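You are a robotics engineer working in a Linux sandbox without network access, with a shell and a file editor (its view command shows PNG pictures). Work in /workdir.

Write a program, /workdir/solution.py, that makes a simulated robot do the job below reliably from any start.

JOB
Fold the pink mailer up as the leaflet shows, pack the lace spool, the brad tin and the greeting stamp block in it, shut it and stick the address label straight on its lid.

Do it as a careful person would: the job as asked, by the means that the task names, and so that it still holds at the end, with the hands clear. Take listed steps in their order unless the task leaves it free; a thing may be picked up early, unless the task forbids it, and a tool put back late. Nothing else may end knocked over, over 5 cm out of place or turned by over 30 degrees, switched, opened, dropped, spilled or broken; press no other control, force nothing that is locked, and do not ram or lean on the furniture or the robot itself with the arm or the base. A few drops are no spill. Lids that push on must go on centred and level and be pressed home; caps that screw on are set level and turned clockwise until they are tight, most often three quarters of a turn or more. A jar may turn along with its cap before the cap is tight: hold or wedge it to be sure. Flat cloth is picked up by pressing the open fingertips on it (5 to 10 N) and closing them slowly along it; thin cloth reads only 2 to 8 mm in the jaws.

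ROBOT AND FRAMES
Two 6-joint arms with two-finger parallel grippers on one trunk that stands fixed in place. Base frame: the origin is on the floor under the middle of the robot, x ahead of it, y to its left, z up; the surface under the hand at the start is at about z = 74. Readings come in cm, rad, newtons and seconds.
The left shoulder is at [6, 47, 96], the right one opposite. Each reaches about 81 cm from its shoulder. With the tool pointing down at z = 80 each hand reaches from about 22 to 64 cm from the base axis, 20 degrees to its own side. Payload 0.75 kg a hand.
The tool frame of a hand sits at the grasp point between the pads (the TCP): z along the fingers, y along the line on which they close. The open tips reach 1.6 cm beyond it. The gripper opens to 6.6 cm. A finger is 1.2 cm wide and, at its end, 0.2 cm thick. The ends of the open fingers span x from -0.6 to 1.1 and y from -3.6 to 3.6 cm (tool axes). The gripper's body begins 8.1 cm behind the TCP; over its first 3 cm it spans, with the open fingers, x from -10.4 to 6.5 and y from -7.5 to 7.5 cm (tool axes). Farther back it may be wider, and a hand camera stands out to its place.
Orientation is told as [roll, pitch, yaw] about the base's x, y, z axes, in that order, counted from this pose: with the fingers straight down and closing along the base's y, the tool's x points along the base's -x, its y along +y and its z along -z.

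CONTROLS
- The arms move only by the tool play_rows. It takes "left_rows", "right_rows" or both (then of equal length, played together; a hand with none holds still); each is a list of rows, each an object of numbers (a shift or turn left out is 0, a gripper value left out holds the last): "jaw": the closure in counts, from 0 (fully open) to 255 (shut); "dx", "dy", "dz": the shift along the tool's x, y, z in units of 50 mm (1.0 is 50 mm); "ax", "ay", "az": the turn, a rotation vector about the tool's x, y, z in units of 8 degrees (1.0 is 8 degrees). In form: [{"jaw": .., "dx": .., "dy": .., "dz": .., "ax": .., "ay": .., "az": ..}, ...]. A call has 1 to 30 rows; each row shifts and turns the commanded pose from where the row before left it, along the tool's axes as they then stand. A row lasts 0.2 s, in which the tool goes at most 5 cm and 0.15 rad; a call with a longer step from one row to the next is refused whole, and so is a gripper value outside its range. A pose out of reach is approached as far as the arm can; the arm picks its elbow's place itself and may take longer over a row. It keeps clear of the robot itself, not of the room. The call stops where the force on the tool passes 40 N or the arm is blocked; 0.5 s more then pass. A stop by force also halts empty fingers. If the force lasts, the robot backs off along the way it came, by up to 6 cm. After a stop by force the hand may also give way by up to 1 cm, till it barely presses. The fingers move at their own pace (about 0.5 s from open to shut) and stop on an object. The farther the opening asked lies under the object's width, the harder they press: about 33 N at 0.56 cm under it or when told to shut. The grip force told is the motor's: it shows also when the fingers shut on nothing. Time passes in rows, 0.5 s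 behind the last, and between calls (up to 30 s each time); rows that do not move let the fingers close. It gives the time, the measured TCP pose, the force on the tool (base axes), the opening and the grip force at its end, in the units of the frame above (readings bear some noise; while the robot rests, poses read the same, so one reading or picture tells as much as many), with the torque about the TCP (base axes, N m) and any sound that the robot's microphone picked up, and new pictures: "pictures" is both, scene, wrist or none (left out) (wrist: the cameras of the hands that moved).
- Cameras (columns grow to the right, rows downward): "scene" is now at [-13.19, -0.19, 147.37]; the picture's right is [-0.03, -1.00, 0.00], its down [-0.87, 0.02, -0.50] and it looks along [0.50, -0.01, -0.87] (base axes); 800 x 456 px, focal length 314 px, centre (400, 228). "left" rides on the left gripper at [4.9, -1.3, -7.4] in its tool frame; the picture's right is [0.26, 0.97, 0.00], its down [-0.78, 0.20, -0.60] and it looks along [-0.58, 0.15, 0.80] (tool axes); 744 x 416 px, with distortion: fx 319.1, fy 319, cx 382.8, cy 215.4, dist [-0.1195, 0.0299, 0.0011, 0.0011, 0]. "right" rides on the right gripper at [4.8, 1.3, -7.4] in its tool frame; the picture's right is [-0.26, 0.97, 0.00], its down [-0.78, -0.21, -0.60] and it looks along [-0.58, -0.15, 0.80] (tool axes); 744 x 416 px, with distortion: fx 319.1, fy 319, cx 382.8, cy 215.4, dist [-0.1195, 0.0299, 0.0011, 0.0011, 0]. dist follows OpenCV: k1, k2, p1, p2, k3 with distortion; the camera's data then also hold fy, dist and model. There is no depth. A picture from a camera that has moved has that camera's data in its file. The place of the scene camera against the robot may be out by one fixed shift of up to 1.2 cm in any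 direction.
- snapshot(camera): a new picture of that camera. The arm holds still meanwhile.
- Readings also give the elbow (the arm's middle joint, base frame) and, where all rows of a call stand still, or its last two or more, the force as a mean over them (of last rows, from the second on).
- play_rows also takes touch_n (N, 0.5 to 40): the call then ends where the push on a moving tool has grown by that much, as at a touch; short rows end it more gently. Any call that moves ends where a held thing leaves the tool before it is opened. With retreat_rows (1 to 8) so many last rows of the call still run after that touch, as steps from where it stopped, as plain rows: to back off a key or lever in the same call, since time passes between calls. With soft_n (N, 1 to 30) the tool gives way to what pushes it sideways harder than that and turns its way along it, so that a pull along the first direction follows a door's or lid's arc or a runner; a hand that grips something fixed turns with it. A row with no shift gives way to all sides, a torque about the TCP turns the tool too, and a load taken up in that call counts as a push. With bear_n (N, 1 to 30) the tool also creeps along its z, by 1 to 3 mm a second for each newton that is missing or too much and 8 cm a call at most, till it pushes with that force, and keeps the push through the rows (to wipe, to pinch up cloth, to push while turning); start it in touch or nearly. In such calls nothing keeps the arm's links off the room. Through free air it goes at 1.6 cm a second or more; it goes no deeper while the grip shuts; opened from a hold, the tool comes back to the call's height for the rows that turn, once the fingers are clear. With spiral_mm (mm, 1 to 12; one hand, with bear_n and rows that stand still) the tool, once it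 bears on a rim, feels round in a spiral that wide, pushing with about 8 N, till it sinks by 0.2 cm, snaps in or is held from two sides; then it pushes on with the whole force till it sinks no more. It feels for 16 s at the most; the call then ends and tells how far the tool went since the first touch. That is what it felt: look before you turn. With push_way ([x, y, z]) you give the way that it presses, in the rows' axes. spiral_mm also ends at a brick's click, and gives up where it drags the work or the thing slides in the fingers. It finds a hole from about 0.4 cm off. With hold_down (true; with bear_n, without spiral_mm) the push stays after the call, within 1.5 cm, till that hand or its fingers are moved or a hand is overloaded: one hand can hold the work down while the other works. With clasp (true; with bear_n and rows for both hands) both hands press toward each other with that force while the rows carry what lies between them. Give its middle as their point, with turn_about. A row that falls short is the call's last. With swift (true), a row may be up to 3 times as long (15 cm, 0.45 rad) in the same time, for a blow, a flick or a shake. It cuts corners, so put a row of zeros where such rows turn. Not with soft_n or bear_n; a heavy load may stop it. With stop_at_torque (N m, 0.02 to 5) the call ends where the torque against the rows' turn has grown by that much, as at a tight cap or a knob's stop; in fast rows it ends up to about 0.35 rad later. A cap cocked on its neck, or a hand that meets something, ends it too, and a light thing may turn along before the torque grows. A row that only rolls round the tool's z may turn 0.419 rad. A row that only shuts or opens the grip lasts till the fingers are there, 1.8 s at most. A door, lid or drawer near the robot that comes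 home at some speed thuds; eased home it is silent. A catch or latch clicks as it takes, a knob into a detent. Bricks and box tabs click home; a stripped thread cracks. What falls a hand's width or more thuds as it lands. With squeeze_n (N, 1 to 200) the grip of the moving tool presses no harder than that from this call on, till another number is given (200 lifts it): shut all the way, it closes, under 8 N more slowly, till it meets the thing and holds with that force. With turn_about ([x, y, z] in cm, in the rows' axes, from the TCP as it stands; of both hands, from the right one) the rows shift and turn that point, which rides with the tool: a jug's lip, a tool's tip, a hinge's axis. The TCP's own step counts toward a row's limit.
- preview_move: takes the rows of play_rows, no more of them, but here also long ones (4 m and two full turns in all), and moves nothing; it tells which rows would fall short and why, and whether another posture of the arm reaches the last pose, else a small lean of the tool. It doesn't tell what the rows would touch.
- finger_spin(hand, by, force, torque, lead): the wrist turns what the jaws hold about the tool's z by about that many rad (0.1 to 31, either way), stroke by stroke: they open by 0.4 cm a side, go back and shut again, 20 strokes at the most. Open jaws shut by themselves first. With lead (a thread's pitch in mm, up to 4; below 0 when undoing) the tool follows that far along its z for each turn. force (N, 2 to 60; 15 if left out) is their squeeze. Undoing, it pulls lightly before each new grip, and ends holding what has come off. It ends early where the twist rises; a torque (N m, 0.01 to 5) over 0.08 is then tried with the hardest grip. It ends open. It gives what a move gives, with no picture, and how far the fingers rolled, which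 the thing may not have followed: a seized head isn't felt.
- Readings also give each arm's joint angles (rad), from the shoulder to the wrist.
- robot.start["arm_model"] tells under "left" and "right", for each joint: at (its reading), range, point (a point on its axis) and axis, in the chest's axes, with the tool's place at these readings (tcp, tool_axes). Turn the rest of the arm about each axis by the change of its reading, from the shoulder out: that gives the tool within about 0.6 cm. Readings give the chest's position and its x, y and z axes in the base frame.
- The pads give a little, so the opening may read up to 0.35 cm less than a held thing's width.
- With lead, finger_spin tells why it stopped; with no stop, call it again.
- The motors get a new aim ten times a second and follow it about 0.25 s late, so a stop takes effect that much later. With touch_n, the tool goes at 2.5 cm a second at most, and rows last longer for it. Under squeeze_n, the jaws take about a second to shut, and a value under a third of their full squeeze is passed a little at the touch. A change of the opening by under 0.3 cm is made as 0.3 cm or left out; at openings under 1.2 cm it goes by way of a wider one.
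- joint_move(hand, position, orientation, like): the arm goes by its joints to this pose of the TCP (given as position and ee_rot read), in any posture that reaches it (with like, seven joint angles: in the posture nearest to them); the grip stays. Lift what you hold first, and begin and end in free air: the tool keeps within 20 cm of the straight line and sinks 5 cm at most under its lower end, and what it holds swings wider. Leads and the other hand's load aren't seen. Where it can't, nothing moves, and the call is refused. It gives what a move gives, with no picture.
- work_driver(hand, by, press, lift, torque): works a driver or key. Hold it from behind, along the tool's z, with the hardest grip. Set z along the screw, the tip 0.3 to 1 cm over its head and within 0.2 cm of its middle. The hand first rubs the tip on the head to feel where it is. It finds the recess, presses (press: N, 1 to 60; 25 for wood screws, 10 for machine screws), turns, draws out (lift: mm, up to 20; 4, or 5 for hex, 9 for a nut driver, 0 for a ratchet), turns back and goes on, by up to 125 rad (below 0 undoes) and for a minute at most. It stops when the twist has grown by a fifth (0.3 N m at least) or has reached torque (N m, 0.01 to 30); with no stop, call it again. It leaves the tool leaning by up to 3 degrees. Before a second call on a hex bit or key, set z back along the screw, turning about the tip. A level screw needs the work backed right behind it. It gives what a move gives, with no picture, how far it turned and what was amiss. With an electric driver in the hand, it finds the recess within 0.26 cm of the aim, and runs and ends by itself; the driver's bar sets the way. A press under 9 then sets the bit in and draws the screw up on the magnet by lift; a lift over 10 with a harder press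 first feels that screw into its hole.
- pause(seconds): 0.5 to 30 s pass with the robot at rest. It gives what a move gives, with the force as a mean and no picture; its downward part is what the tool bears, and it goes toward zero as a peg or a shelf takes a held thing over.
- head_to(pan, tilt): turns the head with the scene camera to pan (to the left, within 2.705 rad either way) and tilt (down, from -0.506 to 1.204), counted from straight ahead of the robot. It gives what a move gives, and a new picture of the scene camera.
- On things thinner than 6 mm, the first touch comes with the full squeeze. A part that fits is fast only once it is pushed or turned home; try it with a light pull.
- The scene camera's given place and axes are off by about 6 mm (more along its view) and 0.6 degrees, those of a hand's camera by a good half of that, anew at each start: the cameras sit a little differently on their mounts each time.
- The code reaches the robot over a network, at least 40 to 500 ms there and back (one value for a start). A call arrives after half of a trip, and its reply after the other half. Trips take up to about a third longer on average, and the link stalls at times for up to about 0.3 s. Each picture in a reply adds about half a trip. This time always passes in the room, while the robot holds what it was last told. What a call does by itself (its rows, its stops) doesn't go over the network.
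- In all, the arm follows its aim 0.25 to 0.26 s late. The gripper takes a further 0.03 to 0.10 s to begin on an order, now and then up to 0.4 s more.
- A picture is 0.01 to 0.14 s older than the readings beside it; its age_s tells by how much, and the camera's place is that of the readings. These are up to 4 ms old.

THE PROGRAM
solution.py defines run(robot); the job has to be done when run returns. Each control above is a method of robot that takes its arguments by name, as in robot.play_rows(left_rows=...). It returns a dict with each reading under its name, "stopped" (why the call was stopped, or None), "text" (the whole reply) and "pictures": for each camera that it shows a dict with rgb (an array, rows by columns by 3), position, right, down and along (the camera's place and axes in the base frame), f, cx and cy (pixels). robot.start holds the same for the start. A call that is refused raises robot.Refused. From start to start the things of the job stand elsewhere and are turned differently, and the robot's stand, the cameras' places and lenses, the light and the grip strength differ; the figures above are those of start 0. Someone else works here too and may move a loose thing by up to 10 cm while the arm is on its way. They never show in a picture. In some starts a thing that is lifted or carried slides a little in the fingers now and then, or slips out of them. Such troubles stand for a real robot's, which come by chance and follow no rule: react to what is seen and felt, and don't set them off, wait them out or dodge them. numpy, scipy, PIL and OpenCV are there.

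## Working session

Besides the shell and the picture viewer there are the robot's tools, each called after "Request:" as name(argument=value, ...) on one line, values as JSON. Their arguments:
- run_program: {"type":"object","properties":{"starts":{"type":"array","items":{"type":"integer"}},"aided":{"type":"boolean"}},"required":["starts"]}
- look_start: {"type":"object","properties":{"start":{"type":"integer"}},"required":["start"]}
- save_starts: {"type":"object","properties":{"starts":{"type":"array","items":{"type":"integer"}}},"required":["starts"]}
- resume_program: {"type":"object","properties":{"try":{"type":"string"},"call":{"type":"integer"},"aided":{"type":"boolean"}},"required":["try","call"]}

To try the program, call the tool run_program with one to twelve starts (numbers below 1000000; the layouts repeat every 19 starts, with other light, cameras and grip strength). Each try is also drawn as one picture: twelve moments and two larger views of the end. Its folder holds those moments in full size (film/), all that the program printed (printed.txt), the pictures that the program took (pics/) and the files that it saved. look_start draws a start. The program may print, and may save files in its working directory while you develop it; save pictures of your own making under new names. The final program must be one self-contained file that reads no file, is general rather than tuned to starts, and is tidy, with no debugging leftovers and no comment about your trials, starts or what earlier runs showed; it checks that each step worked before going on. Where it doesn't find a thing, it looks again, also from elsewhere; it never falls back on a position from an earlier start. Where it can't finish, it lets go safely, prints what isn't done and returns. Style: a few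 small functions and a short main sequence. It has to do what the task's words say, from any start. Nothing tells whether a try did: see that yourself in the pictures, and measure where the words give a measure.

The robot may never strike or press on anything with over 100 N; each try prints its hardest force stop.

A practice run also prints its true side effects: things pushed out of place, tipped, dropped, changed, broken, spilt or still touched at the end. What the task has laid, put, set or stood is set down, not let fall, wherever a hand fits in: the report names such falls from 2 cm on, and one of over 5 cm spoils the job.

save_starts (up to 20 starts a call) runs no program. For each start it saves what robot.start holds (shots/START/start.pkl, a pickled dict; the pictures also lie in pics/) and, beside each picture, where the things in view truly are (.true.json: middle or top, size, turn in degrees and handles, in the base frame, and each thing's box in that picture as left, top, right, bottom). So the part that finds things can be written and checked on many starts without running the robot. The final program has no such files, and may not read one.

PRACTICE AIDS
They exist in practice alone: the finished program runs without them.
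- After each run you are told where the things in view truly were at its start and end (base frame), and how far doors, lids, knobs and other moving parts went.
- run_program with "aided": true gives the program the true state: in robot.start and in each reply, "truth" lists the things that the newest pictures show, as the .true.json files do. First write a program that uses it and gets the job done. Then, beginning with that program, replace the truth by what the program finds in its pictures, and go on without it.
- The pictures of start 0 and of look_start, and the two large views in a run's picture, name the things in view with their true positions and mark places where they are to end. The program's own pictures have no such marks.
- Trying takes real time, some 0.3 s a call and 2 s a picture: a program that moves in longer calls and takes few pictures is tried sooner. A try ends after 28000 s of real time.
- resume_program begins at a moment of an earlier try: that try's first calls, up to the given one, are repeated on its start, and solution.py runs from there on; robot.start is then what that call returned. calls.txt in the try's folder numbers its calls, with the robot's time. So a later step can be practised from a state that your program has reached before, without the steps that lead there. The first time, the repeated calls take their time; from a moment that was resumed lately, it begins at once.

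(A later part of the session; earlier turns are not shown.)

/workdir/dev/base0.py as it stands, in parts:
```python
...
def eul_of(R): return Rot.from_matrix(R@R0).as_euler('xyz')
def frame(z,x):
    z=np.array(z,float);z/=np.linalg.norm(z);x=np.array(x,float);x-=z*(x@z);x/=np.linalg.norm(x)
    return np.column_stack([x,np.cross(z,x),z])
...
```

View /workdir/v/a.png

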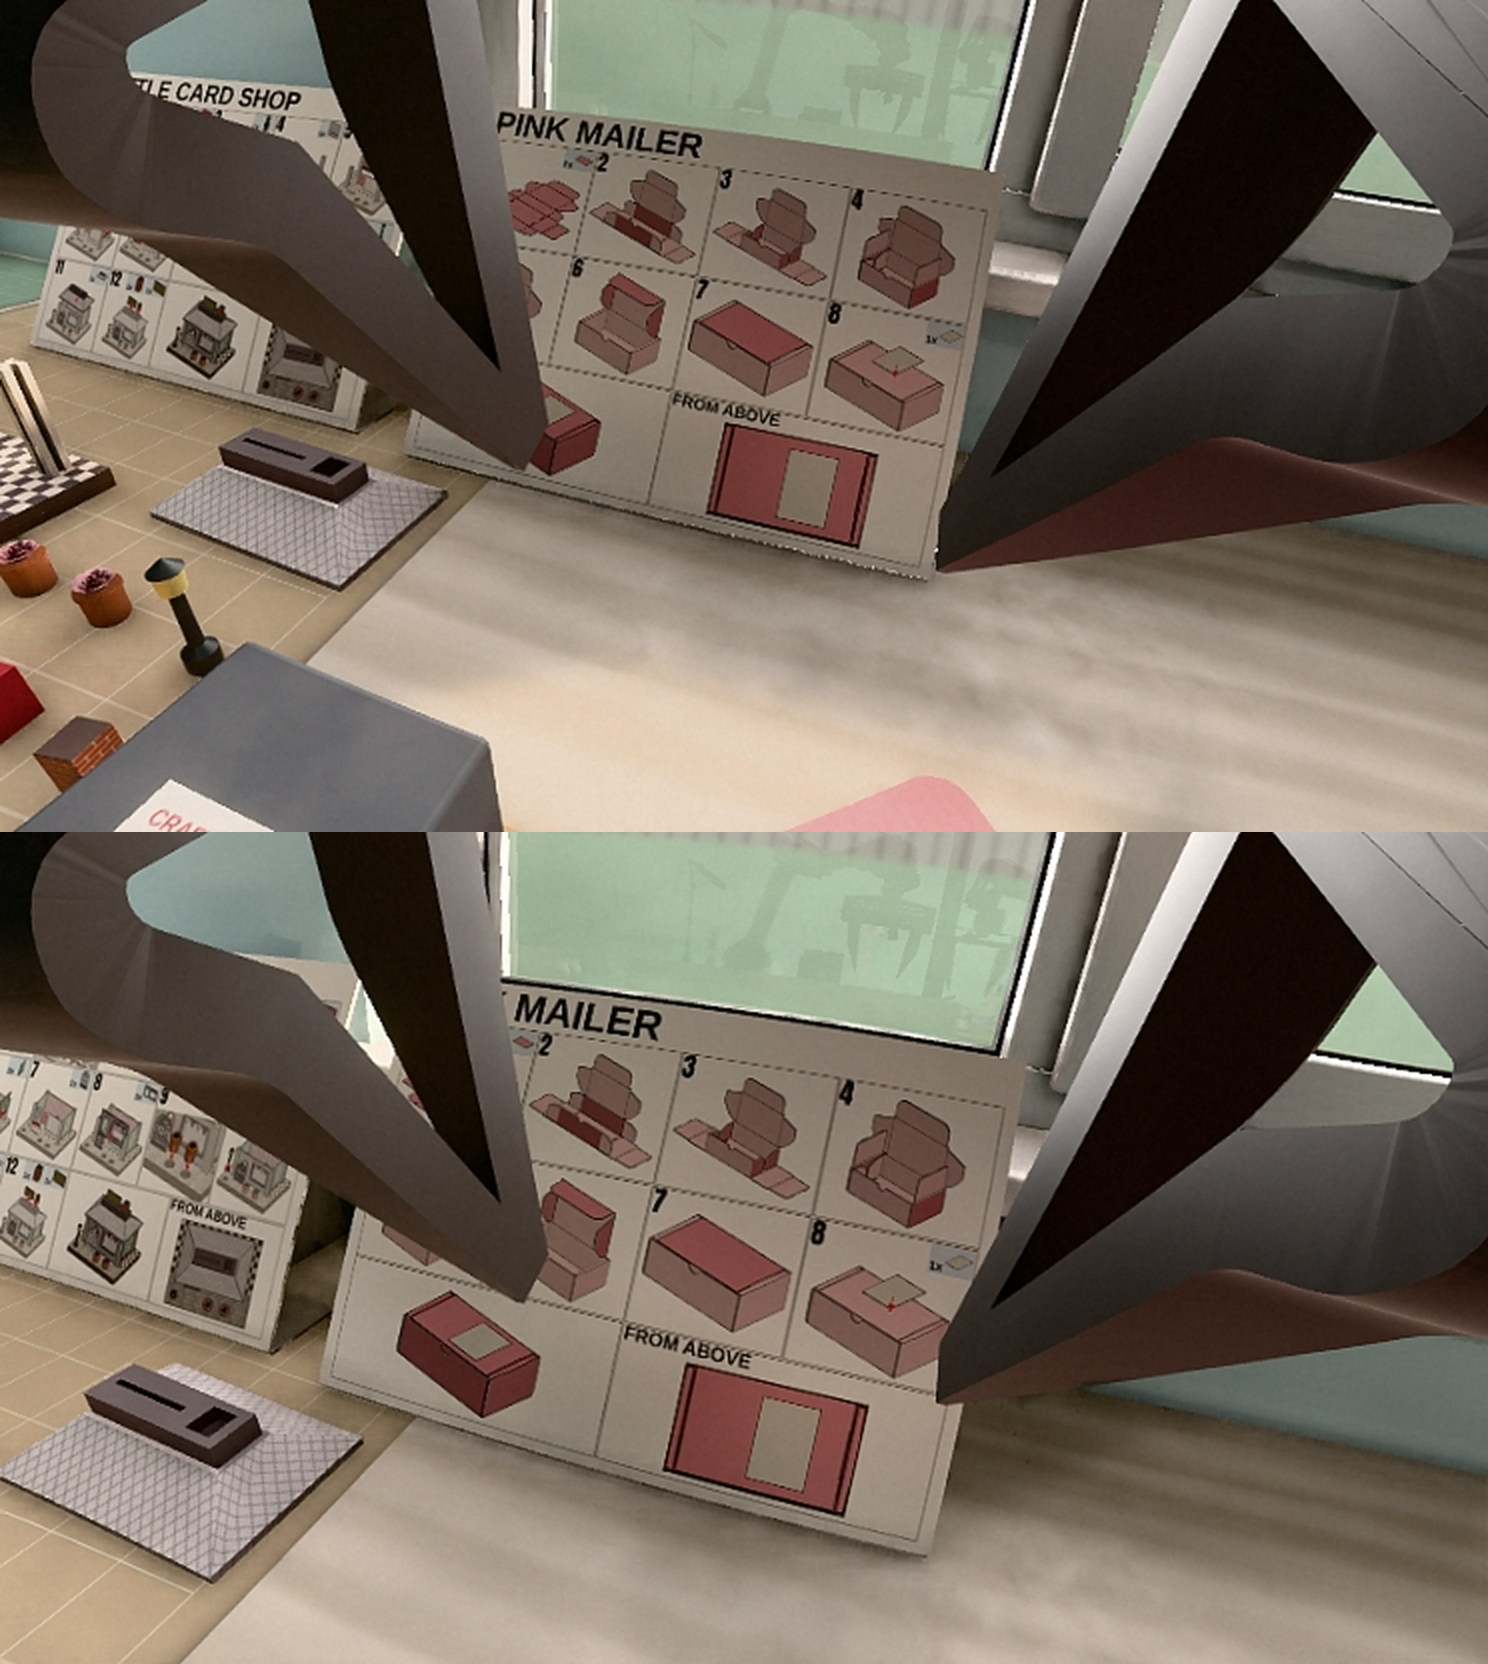

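```bash
cd /workdir; cat > dev/t1.py <<'EOF'
import pickle,numpy as np
from scipy.spatial.transform import Rotation as Rot
np.set_printoptions(precision=3,suppress=True,linewidth=150)
for s in (0,1,5,9):
  d=pickle.load(open(f'shots/{s}/start.pkl','rb'))
  print(s,d['chest position'],d['chest axes'])
  for h in('left','right'):
    m=d['arm_model'][h]
    pts=np.array(m['point']);ax=np.array(m['axis']);tcp=np.array(m['tcp']);T=np.array(m['tool_axes']).T
    q=np.array(m['at'])
    for j in range(7):
        if j==2: continue
        R=Rot.from_rotvec(-q[j]*ax[j]/np.linalg.norm(ax[j])).as_matrix()
        pts[j+1:]=(pts[j+1:]-pts[j])@R.T+pts[j]; ax[j+1:]=ax[j+1:]@R.T; tcp=R@(tcp-pts[j])+pts[j]; T=R@T
    if s==0: print(h);print(pts);print(ax)
    print(tcp,T.ravel(), d[h+'_position'],d[h+'_ee_rot'])
    p=d['pictures'][h]
    Rt=Rot.from_euler('xyz',d[h+'_ee_rot']).as_matrix()@np.diag([-1,1,-1.])
    print('   cam',Rt.T@(p['position']-d[h+'_position']),Rt.T@p['right'],Rt.T@p['along'],p['f'],p['fy'],p['cx'],p['cy'],p['dist'])
  p=d['pictures']['scene'];print('   scene',p['position'],p['f'],d['head pan, tilt'])
EOF
python3 dev/t1.py
```

```text
0 [0.0, 0.01, 96.0] [[1.0, 0.0, 0.0], [0.0, 1.0, 0.0], [0.0, 0.0, 1.0]]
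left
[[ 6.    47.    -4.8  ]
 [ 6.    47.     0.   ]
 [ 6.    47.     0.   ]
 [11.952 46.999 29.995]
 [11.946 47.001 50.001]
 [11.943 47.002 60.004]
 [11.953 47.001 70.485]]
[[ 0.  0. -1.]
 [ 0.  1.  0.]
 [ 0.  0.  0.]
 [ 0.  1. -0.]
 [ 0.  0. -1.]
 [ 0.  1.  0.]
 [-0. -0. -1.]]
[11.943 47.001 79.985] [ 1.     0.001 -0.001 -0.001  1.     0.     0.001 -0.     1.   ] [33.37, 33.57, 108.3] [0.007, 0.011, 0.0]
   cam [ 4.771 -1.408 -7.378] [0.256 0.967 0.001] [-0.578  0.152  0.802] 319.1 319.0 382.8 215.4 [-0.119  0.03   0.001  0.001  0.   ]
right
[[  6.    -47.     -4.81 ]
 [  6.    -47.     -0.   ]
 [  6.    -47.     -0.   ]
 [ 11.951 -47.001  30.001]
 [ 11.953 -46.994  50.003]
 [ 11.947 -46.996  59.996]
 [ 11.943 -46.994  70.468]]
[[ 0.  0.  1.]
 [-0.  1.  0.]
 [ 0.  0.  0.]
 [-0.  1.  0.]
 [-0.  0.  1.]
 [-0.  1. -0.]
 [-0.  0.  1.]]
[ 11.933 -46.994  79.97 ] [ 1.    -0.001 -0.001  0.001  1.     0.     0.001 -0.     1.   ] [35.14, -2.17, 99.9] [-0.014, 0.011, 0.005]
   cam [ 4.834  1.361 -7.347] [-0.256  0.967  0.002] [-0.577 -0.154  0.802] 319.1 319.0 382.8 215.4 [-0.119  0.03   0.001  0.001  0.   ]
   scene [-13.19  -0.19 147.37] 313.5 [-0.026, 1.052]
1 [-0.01, 0.01, 96.0] [[1.0, 0.0, 0.0], [0.0, 1.0, 0.0], [0.0, 0.0, 1.0]]
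[11.965 47.003 79.974] [ 1.     0.001 -0.001 -0.001  1.     0.     0.001 -0.     1.   ] [31.52, 33.87, 105.45] [0.007, 0.009, -0.002]
   cam [ 4.774 -1.148 -7.396] [ 0.257  0.966 -0.   ] [-0.578  0.154  0.801] 319.1 319.0 382.8 215.4 [-0.119  0.03   0.001  0.001  0.   ]
[ 11.95  -46.995  79.968] [ 1.    -0.001 -0.001  0.001  1.     0.     0.001  0.     1.   ] [35.01, -3.24, 95.36] [-0.014, 0.01, 0.005]
   cam [ 4.908  1.221 -7.409] [-0.254  0.967 -0.002] [-0.578 -0.15   0.802] 319.1 319.0 382.8 215.4 [-0.119  0.03   0.001  0.001  0.   ]
   scene [-13.73   2.18 147.17] 336.6 [0.302, 1.079]
5 [0.02, -0.01, 95.99] [[1.0, 0.0004, 0.0], [-0.0004, 1.0, 0.0], [0.0, 0.0, 1.0]]
[11.942 47.002 79.974] [ 1.     0.001 -0.001 -0.001  1.    -0.     0.001  0.     1.   ] [38.84, 38.58, 104.07] [0.002, 0.014, 0.002]
   cam [ 4.756 -1.196 -7.367] [ 0.255  0.967 -0.001] [-0.577  0.153  0.802] 319.1 319.0 382.8 215.4 [-0.119  0.03   0.001  0.001  0.   ]
[ 11.952 -47.002  79.973] [ 1.    -0.001 -0.001  0.001  1.     0.     0.001 -0.     1.   ] [28.6, 3.28, 97.3] [-0.016, 0.009, 0.005]
   cam [ 4.93   1.266 -7.387] [-0.256  0.967 -0.001] [-0.578 -0.152  0.802] 319.1 319.0 382.8 215.4 [-0.119  0.03   0.001  0.001  0.   ]
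   scene [-13.09   3.97 148.5 ] 315.6 [0.482, 0.911]
9 [-0.01, -0.01, 96.0] [[1.0, 0.0, 0.0], [0.0, 1.0, 0.0], [0.0, 0.0, 1.0]]
[11.962 47.003 79.977] [ 1.     0.001 -0.001 -0.001  1.     0.     0.001 -0.     1.   ] [44.31, 38.2, 106.53] [0.005, 0.014, -0.002]
   cam [ 4.861 -1.403 -7.39 ] [0.257 0.966 0.   ] [-0.577  0.153  0.802] 319.1 319.0 382.8 215.4 [-0.119  0.03   0.001  0.001  0.   ]
[ 11.95  -47.005  79.966] [ 1.    -0.001 -0.001  0.001  1.    -0.     0.001  0.     1.   ] [34.58, -6.75, 98.91] [-0.014, 0.009, 0.005]
   cam [ 4.83   1.32  -7.396] [-0.255  0.967 -0.   ] [-0.577 -0.152  0.802] 319.1 319.0 382.8 215.4 [-0.119  0.03   0.001  0.001  0.   ]
   scene [-12.82  -1.1  147.8 ] 339.3 [-0.14, 0.997]
```

```bash
cd /workdir; cat > dev/kin.py <<'EOF'
import numpy as np
from scipy.spatial.transform import Rotation as Rot
SIDE={'left':1,'right':-1}
QLO=np.array([-3.054,-1.815,0.035,-3.054,-1.8326,-3.054]);QHI=np.array([3.054,1.2217,3.1067,3.054,2.199,3.054])
def rz(a): c,s=np.cos(a),np.sin(a);return np.array([[c,-s,0],[s,c,0],[0,0,1.]])
def ry(a): c,s=np.cos(a),np.sin(a);return np.array([[c,0,s],[0,1,0],[-s,0,c]])
def rx(a): c,s=np.cos(a),np.sin(a);return np.array([[1,0,0],[0,c,-s],[0,s,c]])
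def q6(q7): return np.delete(np.array(q7,float),2)
def chain(h,q):
    m=-SIDE[h];S=np.array([6,47.*SIDE[h],96])
    R1=rz(m*q[0]);R2=R1@ry(q[1]);E=S+R2@[5.95,0,30];R3=R2@ry(q[2]);W=E+R3@[0,0,30.]
    R4=R3@rz(m*q[3]);R5=R4@ry(q[4]);R6=R5@rz(m*q[5]);P=W+R6@[0,0,19.97]
    axes=np.array([m*R1[:,2],R1[:,1],R2[:,1],m*R3[:,2],R4[:,1],m*R5[:,2]])
    return P,R6,np.array([S,S,E,W,W,W]),axes
def fk(h,q): return chain(h,q)[:2]
def ik(h,p,R,flip=False):
    m=-SIDE[h];S=np.array([6,47.*SIDE[h],96]);W=p-19.97*R[:,2]-S
    q0=m*np.arctan2(W[1],W[0]);r=np.hypot(W[0],W[1]);d=np.hypot(r,W[2]);a=np.hypot(5.95,30);b=30.
    c=(d*d-a*a-b*b)/(2*a*b)
    if abs(c)>1: return None
    e=np.arccos(c);off=np.arctan2(5.95,30)
    q1=np.arctan2(r,W[2])-np.arctan2(b*np.sin(e),a+b*np.cos(e))-off;q2=e+off
    M=(rz(m*q0)@ry(q1+q2)).T@R
    q4=np.arccos(np.clip(M[2,2],-1,1));q3=np.arctan2(M[1,2],M[0,2]);q5=np.arctan2(M[2,1],-M[2,0])
    if flip: q4=-q4;q3+=np.pi;q5+=np.pi
    w=lambda x:(x+np.pi)%(2*np.pi)-np.pi
    return np.array([q0,q1,q2,w(m*q3),q4,w(m*q5)])
def margin(q): return -9 if q is None else min((q-QLO).min(),(QHI-q).min(),q[2]-0.2)
EOF
cat > dev/t2.py <<'EOF'
import sys;sys.path.insert(0,'dev')
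from kin import *;from base0 import *
np.set_printoptions(precision=3,suppress=True,linewidth=150)
d=pickle.load(open('shots/5/start.pkl','rb'))
for h in SIDE:
    p,R=fk(h,q6(d[h+'_joint angles']));print(p,eul_of(R),d[h+'_position'],d[h+'_ee_rot'],ik(h,p,R),d[h+'_joint angles'])
for tilt in (0,30,60):
  print('tilt',tilt,'(right arm, tool leaning away from shoulder), z=76')
  for x in (65,60,55,50,45,40,35,30,25,20):
    s=''
    for y in range(30,-35,-5):
        u=np.array([x-6,y+47,0.]);u/=np.linalg.norm(u)
        R=frame(u*np.sin(np.radians(tilt))+[0,0,-np.cos(np.radians(tilt))],-u+[0,0,-.01])
        s+='%6.1f'%margin(ik('right',np.array([x,y,76.]),R))
    print(x,s)
EOF
python3 dev/t2.py
```

```text
[ 38.876  38.529 104.056] [0.002 0.014 0.   ] [38.84, 38.58, 104.07] [0.002, 0.014, 0.002] [ 0.251 -0.054  1.7    0.002  1.51   0.251] [0.251, -0.054, 0.0, 1.7, 0.002, 1.51, 0.251]
[28.578  3.277 97.349] [-0.016  0.009  0.007] [28.6, 3.28, 97.3] [-0.016, 0.009, 0.005] [1.148 0.815 0.586 0.002 1.759 1.141] [1.148, 0.815, 0.0, 0.586, 0.002, 1.759, 1.141]
tilt 0 (right arm, tool leaning away from shoulder), z=76
65   -9.0  -9.0  -9.0  -9.0  -9.0  -9.0  -9.0  -9.0  -9.0  -9.0  -9.0  -9.0  -9.0
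60   -9.0  -9.0  -9.0  -9.0  -9.0  -9.0  -9.0  -9.0  -9.0  -9.0  -0.1   0.1   0.2
55   -9.0  -9.0  -9.0  -9.0  -9.0  -9.0  -9.0  -9.0  -9.0   0.1   0.2   0.3   0.4
50   -9.0  -9.0  -9.0  -9.0  -9.0  -9.0  -9.0  -9.0   0.2   0.3   0.4   0.5   0.5
45   -9.0  -9.0  -9.0  -9.0  -9.0  -9.0  -9.0   0.2   0.3   0.4   0.5   0.6   0.6
40   -9.0  -9.0  -9.0  -9.0  -9.0  -9.0   0.1   0.3   0.4   0.5   0.6   0.7   0.7
35   -9.0  -9.0  -9.0  -9.0  -9.0   0.0   0.3   0.4   0.5   0.6   0.7   0.8   0.8
30   -9.0  -9.0  -9.0  -9.0  -9.0   0.2   0.4   0.5   0.6   0.7   0.8   0.8   0.8
25   -9.0  -9.0  -9.0  -9.0  -0.0   0.3   0.4   0.5   0.6   0.7   0.8   0.8   0.6
20   -9.0  -9.0  -9.0  -9.0   0.1   0.3   0.5   0.6   0.7   0.8   0.8   0.7   0.5
tilt 30 (right arm, tool leaning away from shoulder), z=76
65   -9.0  -9.0  -9.0  -9.0  -9.0  -9.0  -9.0  -9.0  -0.0   0.1   0.2   0.3   0.3
60   -9.0  -9.0  -9.0  -9.0  -9.0  -9.0  -9.0   0.1   0.2   0.3   0.4   0.4   0.5
55   -9.0  -9.0  -9.0  -9.0  -9.0  -9.0   0.1   0.2   0.3   0.4   0.5   0.5   0.6
50   -9.0  -9.0  -9.0  -9.0  -9.0   0.1   0.2   0.4   0.4   0.5   0.6   0.6   0.7
45   -9.0  -9.0  -9.0  -9.0   0.0   0.2   0.4   0.5   0.5   0.6   0.7  -0.1  -0.1
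40   -9.0  -9.0  -9.0  -9.0   0.2   0.3   0.4   0.5   0.6   0.7  -0.1  -0.1  -0.1
35   -9.0  -9.0  -9.0   0.1   0.3   0.4   0.5   0.6   0.7  -0.1  -0.1  -0.1  -0.1
30   -9.0  -9.0  -9.0   0.2   0.3   0.5   0.6   0.6  -0.1  -0.1  -0.1  -0.1  -0.1
25   -9.0  -9.0  -0.0   0.2   0.4   0.5   0.6   0.7  -0.1  -0.1  -0.1  -0.1  -0.1
20   -9.0  -9.0   0.1   0.3   0.4   0.5   0.6  -0.1  -0.1  -0.1  -0.1  -0.1  -0.1
tilt 60 (right arm, tool leaning away from shoulder), z=76
65   -9.0  -9.0  -9.0  -9.0  -9.0  -9.0  -0.1  -0.1  -0.1  -0.1  -0.1  -0.1  -0.1
60   -9.0  -9.0  -9.0  -9.0  -9.0  -0.1  -0.1  -0.1  -0.1  -0.1  -0.1  -0.1  -0.1
55   -9.0  -9.0  -9.0  -9.0  -0.1  -0.1  -0.1  -0.1  -0.1  -0.1  -0.1  -0.1  -0.1
50   -9.0  -9.0  -9.0  -0.1  -0.1  -0.1  -0.1  -0.1  -0.1  -0.1  -0.1  -0.1  -0.1
45   -9.0  -9.0  -9.0  -0.1  -0.1  -0.1  -0.1  -0.1  -0.1  -0.1  -0.1  -0.1  -0.1
40   -9.0  -9.0  -0.1  -0.1  -0.1  -0.1  -0.1  -0.1  -0.1  -0.1  -0.1  -0.1  -0.1
35   -9.0  -9.0  -0.1  -0.1  -0.1  -0.1  -0.1  -0.1  -0.1  -0.1  -0.1  -0.1  -0.1
30   -9.0  -0.1  -0.1  -0.1  -0.1  -0.1  -0.1  -0.1  -0.1  -0.1  -0.1  -0.1  -0.1
25   -9.0  -0.0  -0.1  -0.1  -0.1  -0.1  -0.1  -0.1  -0.1  -0.1  -0.1  -0.1  -0.1
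20   -9.0  -0.1  -0.1  -0.1  -0.1  -0.1  -0.1  -0.1  -0.1  -0.1  -0.1  -0.1  -0.1
```

```bash
cd /workdir; cat > dev/base1.py <<'EOF'
import pickle, time
R0=np.diag([-1.,1,-1])
np.set_printoptions(precision=2,suppress=True,linewidth=170)
def rot_of(e): return Rot.from_euler('xyz',e).as_matrix()@R0
def eul_of(R): return Rot.from_matrix(R@R0).as_euler('xyz')
def unit(v): v=np.array(v,float);return v/np.linalg.norm(v)
def frame(z,x):
    z=unit(z);x=np.array(x,float);x=unit(x-z*(x@z))
    return np.column_stack([x,np.cross(z,x),z])
def rv(R): return Rot.from_matrix(R).as_rotvec()
def ex(v): return Rot.from_rotvec(v).as_matrix()
def lean(az,tilt,roll):
    """tool pointing down, leaning by tilt toward azimuth az; roll 0: camera underneath"""
    return rz(np.radians(az))@ry(-np.radians(tilt))@R0@rz(np.radians(roll))
def row(a,b):
    d=a[1].T@(b[0]-a[0])/5;w=np.degrees(rv(a[1].T@b[1]))/8
    return {k:float(v) for k,v in zip(('dx','dy','dz','ax','ay','az'),[*d,*w])}
def line(a,b,step=3.,n=None):
    w=rv(a[1].T@b[1])
    if n is None: n=int(max(1,np.ceil(np.linalg.norm(b[0]-a[0])/step),np.ceil(np.linalg.norm(w)/0.14)))
    return [(a[0]+(b[0]-a[0])*k/n,a[1]@ex(w*k/n)) for k in range(1,n+1)]
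def jline(h,qa,qb):
    for n in range(1,200):
        P=[fk(h,qa+(qb-qa)*k/n) for k in range(n+1)]
        if all(np.linalg.norm(a[0]-b[0])<4 and np.linalg.norm(rv(a[1].T@b[1]))<.14 for a,b in zip(P,P[1:])): return P[1:]
class Bot:
    def __init__(s,robot):
        s.robot=robot;s.r=robot.start;s.log=[]
        s.cmd={h:s.pose(h) for h in SIDE}
    def pose(s,h): return np.array(s.r[h+'_position']),rot_of(s.r[h+'_ee_rot'])
    def q(s,h): return q6(s.r[h+'_joint angles'])
    def play(s,paths,jaw={},pic='none',quiet=False,**kw):
        n=max(len(p) for p in paths.values())
        for i in range(0,n,30):
            a={}
            for h,P in paths.items():
                P=(list(P)+[P[-1]]*(n-len(P)))[i:i+30]
                rows=[row(u,v) for u,v in zip([s.cmd[h]]+P,P)]
                if h in jaw: rows[0]['jaw']=jaw[h]
                a[h+'_rows']=rows;s.cmd[h]=P[-1]
            s.r=s.robot.play_rows(**a,pictures=pic if i+30>=n else 'none',**kw)
            for h in paths:
                p,R=s.pose(h)
                if not quiet: print('%.0f'%s.r['time'],h,p,'err',p-s.cmd[h][0],np.degrees(rv(R@s.cmd[h][1].T)).round(1),'F',s.r[h+'_ft_force'],s.r['stopped'] or '')
            s.log.append(dict(r=s.r,cmd=dict(s.cmd),hands=list(paths)))
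            if s.r['stopped']:
                for h in paths: s.cmd[h]=s.pose(h)
                break
        return s.r
    def go(s,h,p,R=None,step=3.,jaw=None,**kw):
        R=s.cmd[h][1] if R is None else R
        return s.play({h:line(s.cmd[h],(np.array(p,float),R),step)},{} if jaw is None else {h:jaw},**kw)
    def swing(s,h,p,R,jaw=None,flip=False,**kw):
        qa=ik(h,*s.cmd[h],flip=s.q(h)[4]<0);qb=ik(h,np.array(p,float),R,flip)
        if margin(qb)<0: print('UNREACHABLE',h,p,qb);return None
        return s.play({h:jline(h,qa,qb)},{} if jaw is None else {h:jaw},**kw)
    def save(s): pickle.dump(s.log,open('log.pkl','wb'))
EOF
cat > dev/e2.py <<'EOF'
def run(robot):
    B=Bot(robot)
    c=np.array(robot.start['truth'][0]['centre'])
    rng=np.random.default_rng(1)
    park={'left':([25,40,105],R0),'right':([25,-40,105],R0)}
    B.swing('right',*park['right'])
    for h in SIDE:
        s=SIDE[h];k=0
        for roll in (0,90*s,150*s,-90*s,-150*s):
          for rep in range(4):
            for t in range(500):
                az=-s*rng.uniform(40,90);tilt=rng.uniform(0,40);R=lean(az,tilt,roll+rng.uniform(-15,15))
                al=R@[-.58,.15*s,.8]
                if al[2]>-.7: continue
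                z=rng.uniform(82,100);tg=c+[rng.uniform(-3,8),rng.uniform(-8,8),0]
                cam=tg+al*(z+7-74)/al[2]-R[:,0]*4;p=cam-R@[4.8,-1.3*s,-7.4]
                if margin(ik(h,p,R))>.1 and p[0]>28 and p[2]>80 and p[1]*s<12: break
            else: print('none',roll);continue
            if rep==0: B.swing(h,[35,12*s,100],lean(-60*s,20,roll))
            B.swing(h,p,R,pic='wrist')
          B.swing(h,[35,12*s,100],lean(-60*s,20,roll))
        B.swing(h,*park[h],pic='scene')
    B.swing('left',[58,20,95],lean(0,25,0),pic='wrist')
    B.swing('left',[62,20,90],lean(0,25,0),pic='wrist')
    B.save()
EOF
cat dev/kin.py dev/base1.py dev/e2.py > solution.py
```

```text
(no output)
```

Request:
run_program(starts=[3,0], aided=true)

```text
start 3: the program ran to its end; ended at 156 s after 69 calls; force stops 0; side effects: none; picture: runs/003_start3/film.png
truly, at the start (base frame, cm): pink mailer middle [31.2, -2.5, 74.1], turned -92.0 degrees; lace spool middle [29.0, 38.9, 75.3], turned 93.0 degrees; pink mailer inside top [31.6, -2.5, 74.3], turned -92.0 degrees; brad tin middle [29.5, 29.5, 75.3], turned -87.0 degrees; greeting stamp block middle [34.2, 34.5, 75.3], turned -87.0 degrees; address label middle [41.0, 34.8, 82.0], turned -87.0 degrees; pink mailer front wall middle [22.4, -2.2, 74.1], turned to 0.0 degrees (shut 90.0, open 0.0); pink mailer left outer wall middle [31.6, 10.0, 74.1], turned to -0.0 degrees (shut 90.0, open 0.0); pink mailer left front ear middle [22.9, 9.3, 74.1], turned to -0.0 degrees (shut 90.0, open 0.0); pink mailer left wall top middle [31.7, 13.5, 74.1], turned to 0.0 degrees (shut 90.0, open 0.0); pink mailer back wall middle [40.0, -2.7, 74.1], turned to -0.0 degrees (shut 90.0, open 0.0); pink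 mailer left back ear middle [40.2, 8.8, 74.1], turned to 0.0 degrees (shut 90.0, open 0.0); pink mailer left inner wall middle [31.8, 16.9, 74.1], turned to 0.0 degrees (shut 90.0, open 0.0); pink mailer right front ear middle [22.2, -13.7, 74.1], turned to -0.0 degrees (shut 90.0, open 0.0); pink mailer right outer wall middle [30.9, -15.0, 74.1], turned to -0.0 degrees (shut 90.0, open 0.0); pink mailer right back ear middle [39.6, -14.2, 74.1], turned to 0.0 degrees (shut 90.0, open 0.0)
truly, at the end (base frame, cm): pink mailer middle [31.2, -2.5, 74.1], turned -92.0 degrees; lace spool middle [29.0, 38.9, 75.3], turned 93.0 degrees; pink mailer inside top [31.6, -2.5, 74.3], turned -92.0 degrees; brad tin middle [29.5, 29.5, 75.3], turned -87.0 degrees; greeting stamp block middle [34.2, 34.5, 75.3], turned -87.0 degrees; address label middle [41.0, 34.8, 82.0], turned -87.0 degrees; mailer leaflet middle [70.8, 21.4, 87.3], turned -91.0 degrees; pink mailer left lid wing middle [49.0, 7.6, 74.1], turned to 0.0 degrees (shut 90.0, open 0.0); label feeder middle [45.1, 35.0, 78.2], turned -87.0 degrees; pink mailer tuck flap middle [56.9, -3.2, 74.1], turned to -0.0 degrees (shut 90.0, open 0.0); pink mailer left back ear middle [40.2, 8.8, 74.1], turned to 0.0 degrees (shut 90.0, open 0.0); pink mailer lid middle [48.7, -2.9, 74.1], turned to -0.0 degrees (shut 90.0, open 0.0); brown project board middle [39.0, 34.7, 74.2], turned -87.0 degrees; little street lamp middle [52.0, 48.0, 77.8], turned 90.0 degrees; brick chimney middle [45.5, 46.5, 75.7], turned -82.0 degrees; pink mailer left inner wall middle [31.8, 16.9, 74.1], turned to 0.0 degrees (shut 90.0, open 0.0)
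truly, parts that move: pink mailer front wall turns from 90 (shut) to 0 (open) degrees: 0 at the start, 0 to 0 on the way, 0 at the end; pink mailer left outer wall turns from 90 (shut) to 0 (open) degrees: -0 at the start, -0 to -0 on the way, -0 at the end; pink mailer left front ear turns from 90 (shut) to 0 (open) degrees: -0 at the start, -0 to -0 on the way, -0 at the end; pink mailer left wall top turns from 90 (shut) to 0 (open) degrees: 0 at the start, 0 to 0 on the way, 0 at the end; pink mailer back wall turns from 90 (shut) to 0 (open) degrees: -0 at the start, -0 to -0 on the way, -0 at the end; pink mailer left back ear turns from 90 (shut) to 0 (open) degrees: 0 at the start, 0 to 0 on the way, 0 at the end; pink mailer left inner wall turns from 90 (shut) to 0 (open) degrees: 0 at the start, 0 to 0 on the way, 0 at the end; pink mailer right front ear turns from 90 (shut) to 0 (open) degrees: -0 at the start, -0 to -0 on the way, -0 at the end
3 -0.21 -0.56] [-0.3  0.6 -0. ] F [2.9, 4.9, -2.4] 
80 right [39.32 -5.91 88.35] err [-0.25  0.07  0.17] [ 0.5 -0.2 -0.2] F [-3.5, -4.5, -0.2] 
82 right [ 34.79 -11.87  99.54] err [-0.21  0.13 -0.46] [-0.3  0.4  0.1] F [4.0, 3.5, 1.8] 
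84 right [ 34.88 -12.1   99.57] err [-0.12 -0.1  -0.43] [-0.1  0.8 -0.2] F [-0.4, 0.1, -2.5] 
90 right [41.83 -8.99 98.65] err [-0.16 -0.11  0.32] [ 0.2 -0.2  0.6] F [-4.1, -3.3, -0.8] 
94 right [44.87 -8.18 97.57] err [-0.35 -0.08  0.22] [0.4 0.1 0.5] F [-4.0, -3.5, -0.8] 
100 right [36.89 -1.47 88.71] err [0.02 0.07 0.4 ] [ 0.7  0.  -0.3] F [0.1, 0.2, 1.1] 
103 right [33.19  0.5  85.41] err [-0.08  0.13  0.35] [ 0.3 -0.2 -0.3] F [-2.9, -5.5, 0.3] 
110 right [42.18 -4.13 91.05] err [-0.1  0.  -1. ] [-0.5  0.9  0.5] F [5.4, 6.6, -0.6] 
113 right [46.01 -6.77 94.34] err [-0.1   0.09 -1.26] [-0.4  1.   0.7] F [6.6, 4.9, -0.3] 
120 right [39.59 -3.27 86.77] err [0.18 0.2  0.33] [ 0.5 -0.  -0.4] F [1.2, 1.4, 1.0] 
124 right [35.53 -2.15 83.37] err [0.26 0.21 0.66] [ 0.8  0.  -0.3] F [0.5, 0.7, 2.0] 
125 right [ 35.36 -11.95  99.5 ] err [ 0.36  0.05 -0.5 ] [ 0.1 -0.   0.2] F [2.9, 5.0, -1.0] 
132 right [ 34.94 -11.95  99.54] err [-0.06  0.05 -0.46] [-0.1  0.4  0.5] F [3.8, 3.0, 0.6] 
134 right [29.39 -8.82 86.12] err [0.32 0.46 0.66] [ 0.7 -0.3  0.2] F [-0.4, 0.6, 2.1] 
135 right [32.02  0.82 83.49] err [-0.05  0.06  0.37] [ 0.3  0.1 -0.3] F [-2.5, -3.6, 0.4] 
136 right [29.91 -1.26 85.43] err [-0.18  0.08 -0.68] [-0.7  0.3  0.2] F [3.0, 6.0, -2.2] 
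138 right [30.74  1.83 83.78] err [-0.17 -0.06  0.48] [ 0.5 -0.2  0.2] F [-3.3, -5.3, 0.3] 
140 right [ 35.01 -11.73  99.31] err [ 0.01  0.27 -0.69] [-0.2  0.7 -0. ] F [3.7, 3.8, 0.3] 
142 right [ 34.97 -11.89  99.53] err [-0.03  0.11 -0.47] [-0.1  0.5  0.2] F [3.5, 4.4, 1.4] 
144 right [36.7  -0.37 93.81] err [-0.26 -0.09  0.34] [ 0.4 -0.  -0.1] F [-4.2, -6.4, -2.3] 
145 right [33.43  0.03 94.45] err [-0.25  0.13 -0.81] [-0.9  0.3  0.5] F [3.8, 6.8, 0.7] 
146 right [32.04 -1.03 87.81] err [ 0.02 -0.02 -0.7 ] [-0.8  0.7  0.2] F [2.6, 4.6, -2.5] 
148 right [38.68 -8.54 85.38] err [0.13 0.1  0.26] [0.6 0.1 0.2] F [-2.6, -3.8, 0.4] 
150 right [ 34.9  -11.77  99.17] err [-0.1   0.23 -0.83] [-0.6  0.8 -0.1] F [0.8, 0.5, -1.9] 
153 right [ 25.13 -39.73 104.86] err [ 0.13  0.27 -0.14] [ 1.2 -0.2  0. ] F [1.2, 1.2, 0.7] 
155 left [57.57 20.3  95.04] err [-0.43  0.3   0.04] [0.6 0.7 0. ] F [-6.4, 3.8, 0.3] 
156 left [61.95 20.25 89.78] err [-0.05  0.25 -0.22] [0.6 0.5 0.3] F [-6.8, 3.5, 0.0]

start 0: the program ran to its end; ended at 157 s after 67 calls; force stops 0; side effects: none; picture: runs/003_start0/film.png
truly, at the start (base frame, cm): pink mailer middle [31.5, -7.0, 74.1], turned -54.0 degrees; lace spool middle [28.0, 34.5, 75.3], turned 88.0 degrees; pink mailer inside top [31.9, -6.8, 74.3], turned -54.0 degrees; brad tin middle [27.6, 25.1, 75.3], turned -92.0 degrees; greeting stamp block middle [32.8, 29.6, 75.3], turned -92.0 degrees; address label middle [39.6, 29.4, 82.0], turned -92.0 degrees; pink mailer back wall middle [38.6, -1.8, 74.1], turned to -0.0 degrees (shut 90.0, open 0.0); pink mailer left back ear middle [31.7, 7.4, 74.1], turned to 0.0 degrees (shut 90.0, open 0.0); pink mailer lid middle [45.6, 3.3, 74.1], turned to -0.0 degrees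 (shut 90.0, open 0.0); pink mailer left outer wall middle [24.1, 3.0, 74.1], turned to -0.0 degrees (shut 90.0, open 0.0); pink mailer right back ear middle [45.3, -11.1, 74.1], turned to 0.0 degrees (shut 90.0, open 0.0); pink mailer front wall middle [24.5, -12.2, 74.1], turned to 0.0 degrees (shut 90.0, open 0.0); pink mailer left lid wing middle [39.4, 11.8, 74.1], turned to 0.0 degrees (shut 90.0, open 0.0); pink mailer right outer wall middle [39.0, -17.1, 74.1], turned to -0.0 degrees (shut 90.0, open 0.0); pink mailer left wall top middle [22.1, 5.8, 74.1], turned to 0.0 degrees (shut 90.0, open 0.0); pink mailer right lid wing middle [51.9, -5.1, 74.1], turned to 0.0 degrees (shut 90.0, open 0.0)
truly, at the end (base frame, cm): pink mailer middle [31.5, -7.0, 74.1], turned -54.0 degrees; lace spool middle [28.0, 34.5, 75.3], turned 88.0 degrees; pink mailer inside top [31.9, -6.8, 74.3], turned -54.0 degrees; brad tin middle [27.6, 25.1, 75.3], turned -92.0 degrees; greeting stamp block middle [32.8, 29.6, 75.3], turned -92.0 degrees; address label middle [39.6, 29.4, 82.0], turned -92.0 degrees; pink mailer tuck flap middle [52.2, 8.2, 74.1], turned to -0.0 degrees (shut 90.0, open 0.0); mailer leaflet middle [83.0, 25.2, 87.3], turned -90.0 degrees; label feeder middle [43.7, 29.3, 78.2], turned -92.0 degrees; pink mailer lid middle [45.6, 3.3, 74.1], turned to -0.0 degrees (shut 90.0, open 0.0); little street lamp middle [52.0, 43.0, 77.8], turned 90.0 degrees; pink mailer left lid wing middle [39.4, 11.8, 74.1], turned to 0.0 degrees (shut 90.0, open 0.0); brown project board middle [37.6, 29.5, 74.2], turned -92.0 degrees; brick chimney middle [45.5, 41.5, 75.7], turned -82.0 degrees; pink mailer right lid wing middle [51.9, -5.1, 74.1], turned to 0.0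 degrees (shut 90.0, open 0.0); lattice roof middle [65.0, 48.5, 76.3], turned -92.0 degrees
truly, parts that move: pink mailer back wall turns from 90 (shut) to 0 (open) degrees: -0 at the start, -0 to -0 on the way, -0 at the end; pink mailer left back ear turns from 90 (shut) to 0 (open) degrees: 0 at the start, 0 to 0 on the way, 0 at the end; pink mailer lid turns from 90 (shut) to 0 (open) degrees: -0 at the start, -0 to -0 on the way, -0 at the end; pink mailer left outer wall turns from 90 (shut) to 0 (open) degrees: -0 at the start, -0 to -0 on the way, -0 at the end; pink mailer right back ear turns from 90 (shut) to 0 (open) degrees: 0 at the start, 0 to 0 on the way, 0 at the end; pink mailer front wall turns from 90 (shut) to 0 (open) degrees: 0 at the start, 0 to 0 on the way, 0 at the end; pink mailer left lid wing turns from 90 (shut) to 0 (open) degrees: 0 at the start, 0 to 0 on the way, 0 at the end; pink mailer right outer wall turns from 90 (shut) to 0 (open) degrees: -0 at the start, -0 to -0 on the way, -0 at the end
3] 
89 right [ 40.61 -10.73  91.8 ] err [ 0.13 -0.12 -0.68] [-0.2  1.  -0. ] F [5.5, 4.6, -1.0] 
91 right [ 43.93 -10.96  96.58] err [-0.08 -0.16  0.28] [ 0.1 -0.1 -0.2] F [-5.4, -4.3, -1.8] 
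93 right [ 37.94 -10.65  88.82] err [ 0.01 -0.05 -0.56] [-0.4  0.8  0.2] F [4.7, 4.6, -2.1] 
95 right [ 35.31 -12.18  99.7 ] err [ 0.31 -0.18 -0.3 ] [-0.4  0.4 -0.3] F [3.7, 5.0, 0.2] 
97 right [ 35.13 -12.12  99.71] err [ 0.13 -0.12 -0.29] [-0.3  0.3 -0.2] F [0.8, 1.1, -1.2] 
104 right [41.05 -4.79 96.63] err [-0.18 -0.03  0.3 ] [ 0.2 -0.1  0.2] F [-5.2, -5.4, -1.6] 
107 right [42.63 -3.04 94.21] err [-0.14 -0.02  0.34] [ 0.1 -0.1  0.5] F [-6.7, -6.4, -1.5] 
109 right [44.03 -9.02 89.24] err [-0.04  0.06 -0.64] [-0.2  0.8  0.6] F [4.5, 2.8, -1.3] 
116 right [40.28 -8.28 87.53] err [-0.03 -0.11  0.37] [ 0.4  0.3 -0.4] F [-3.8, -4.1, 1.2] 
120 right [39.92 -9.16 86.8 ] err [ 0.06 -0.14  0.31] [ 0.6  0.  -0.7] F [-3.3, -3.3, -0.5] 
121 right [37.64 -9.7  91.94] err [ 0.14  0.02 -0.54] [-0.5  0.8 -0. ] F [3.7, 4.8, -0.2] 
123 right [ 35.11 -11.88  99.7 ] err [ 0.11  0.12 -0.3 ] [ 0.   0.2 -0. ] F [1.3, 3.1, -1.0] 
130 right [ 35.1  -12.07  99.7 ] err [ 0.1  -0.07 -0.3 ] [-0.1  0.3 -0.1] F [2.4, 4.1, -0.4] 
131 right [33.97 -5.81 90.08] err [ 0.16 -0.18  0.34] [ 0.4  0.  -0.1] F [-3.5, -5.3, -0.3] 
133 right [ 29.13 -12.02  82.4 ] err [ 0.3  -0.05 -0.18] [-0.6  0.5 -0.3] F [3.1, 3.8, -2.2] 
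134 right [32.01 -3.98 87.39] err [ 0.13 -0.28  0.33] [ 0.3 -0.3 -0.2] F [-2.2, -4.1, 0.4] 
136 right [31.53 -7.3  83.38] err [ 0.16  0.   -0.49] [-0.5  0.5  0. ] F [3.0, 5.0, -2.2] 
138 right [ 35.14 -12.04  99.4 ] err [ 0.14 -0.04 -0.6 ] [-0.3  0.4 -0.1] F [0.9, 3.2, -1.7] 
140 right [ 35.07 -12.13  99.46] err [ 0.07 -0.13 -0.54] [-0.5  0.4  0.1] F [2.9, 2.9, -0.4] 
142 right [29.32 -4.21 94.53] err [-0.14 -0.31  0.32] [-0.2  0.4 -0.2] F [-1.1, -3.7, -0.8] 
143 right [30.21 -4.93 90.96] err [ 0.08 -0.22  0.38] [ 0.3 -0.2  0.2] F [-1.9, -4.5, -0.1] 
145 right [31.44 -9.32 90.27] err [ 0.07  0.15 -0.15] [-0.2  0.2  0.6] F [2.8, 3.2, -1.5] 
147 right [39.34 -2.61 90.79] err [-0.14 -0.04  0.34] [0.4 0.  0. ] F [-4.7, -5.2, -0.4] 
149 right [ 34.99 -11.78  99.84] err [-0.01  0.22 -0.16] [-0.1  0.5  0.2] F [3.0, 3.9, 0.3] 
152 right [ 25.12 -39.93 105.07] err [0.12 0.07 0.07] [ 1.2 -0.3 -0.1] F [3.2, 2.3, 1.6] 
155 left [57.76 20.03 94.91] err [-0.24  0.03 -0.09] [ 0.3  0.6 -0.3] F [-5.8, 2.6, -0.8] 
156 left [61.81 20.07 89.92] err [-0.19  0.07 -0.08] [ 0.5  0.6 -0. ] F [-6.7, 4.7, 0.3]
```

```bash
cd /workdir; ls runs/003_start3 ; cat > dev/sheet.py <<'EOF'
import sys,glob
from PIL import Image,ImageDraw
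def sheet(files,out,cols=4,w=400,crop=None):
    ims=[Image.open(f).convert('RGB') for f in files]
    if crop: ims=[i.crop(crop) for i in ims]
    h=int(w*ims[0].height/ims[0].width)
    S=Image.new('RGB',(cols*w,h*((len(ims)+cols-1)//cols)))
    for k,(i,f) in enumerate(zip(ims,files)):
        i=i.resize((w,h),Image.LANCZOS);ImageDraw.Draw(i).text((3,3),f.split('/')[-1][:-4],fill=(0,255,0));S.paste(i,(k%cols*w,k//cols*h))
    S.save(out)
if __name__=='__main__':
    sheet(sys.argv[3:],'v/a.png',int(sys.argv[1]),int(sys.argv[2]))
EOF
python3 dev/sheet.py 5 320 runs/003_start3/pics/*left.png runs/003_start3/pics/*right.png
```

```text
calls.txt
film
film.png
log.pkl
pics
printed.txt
solution.py
```

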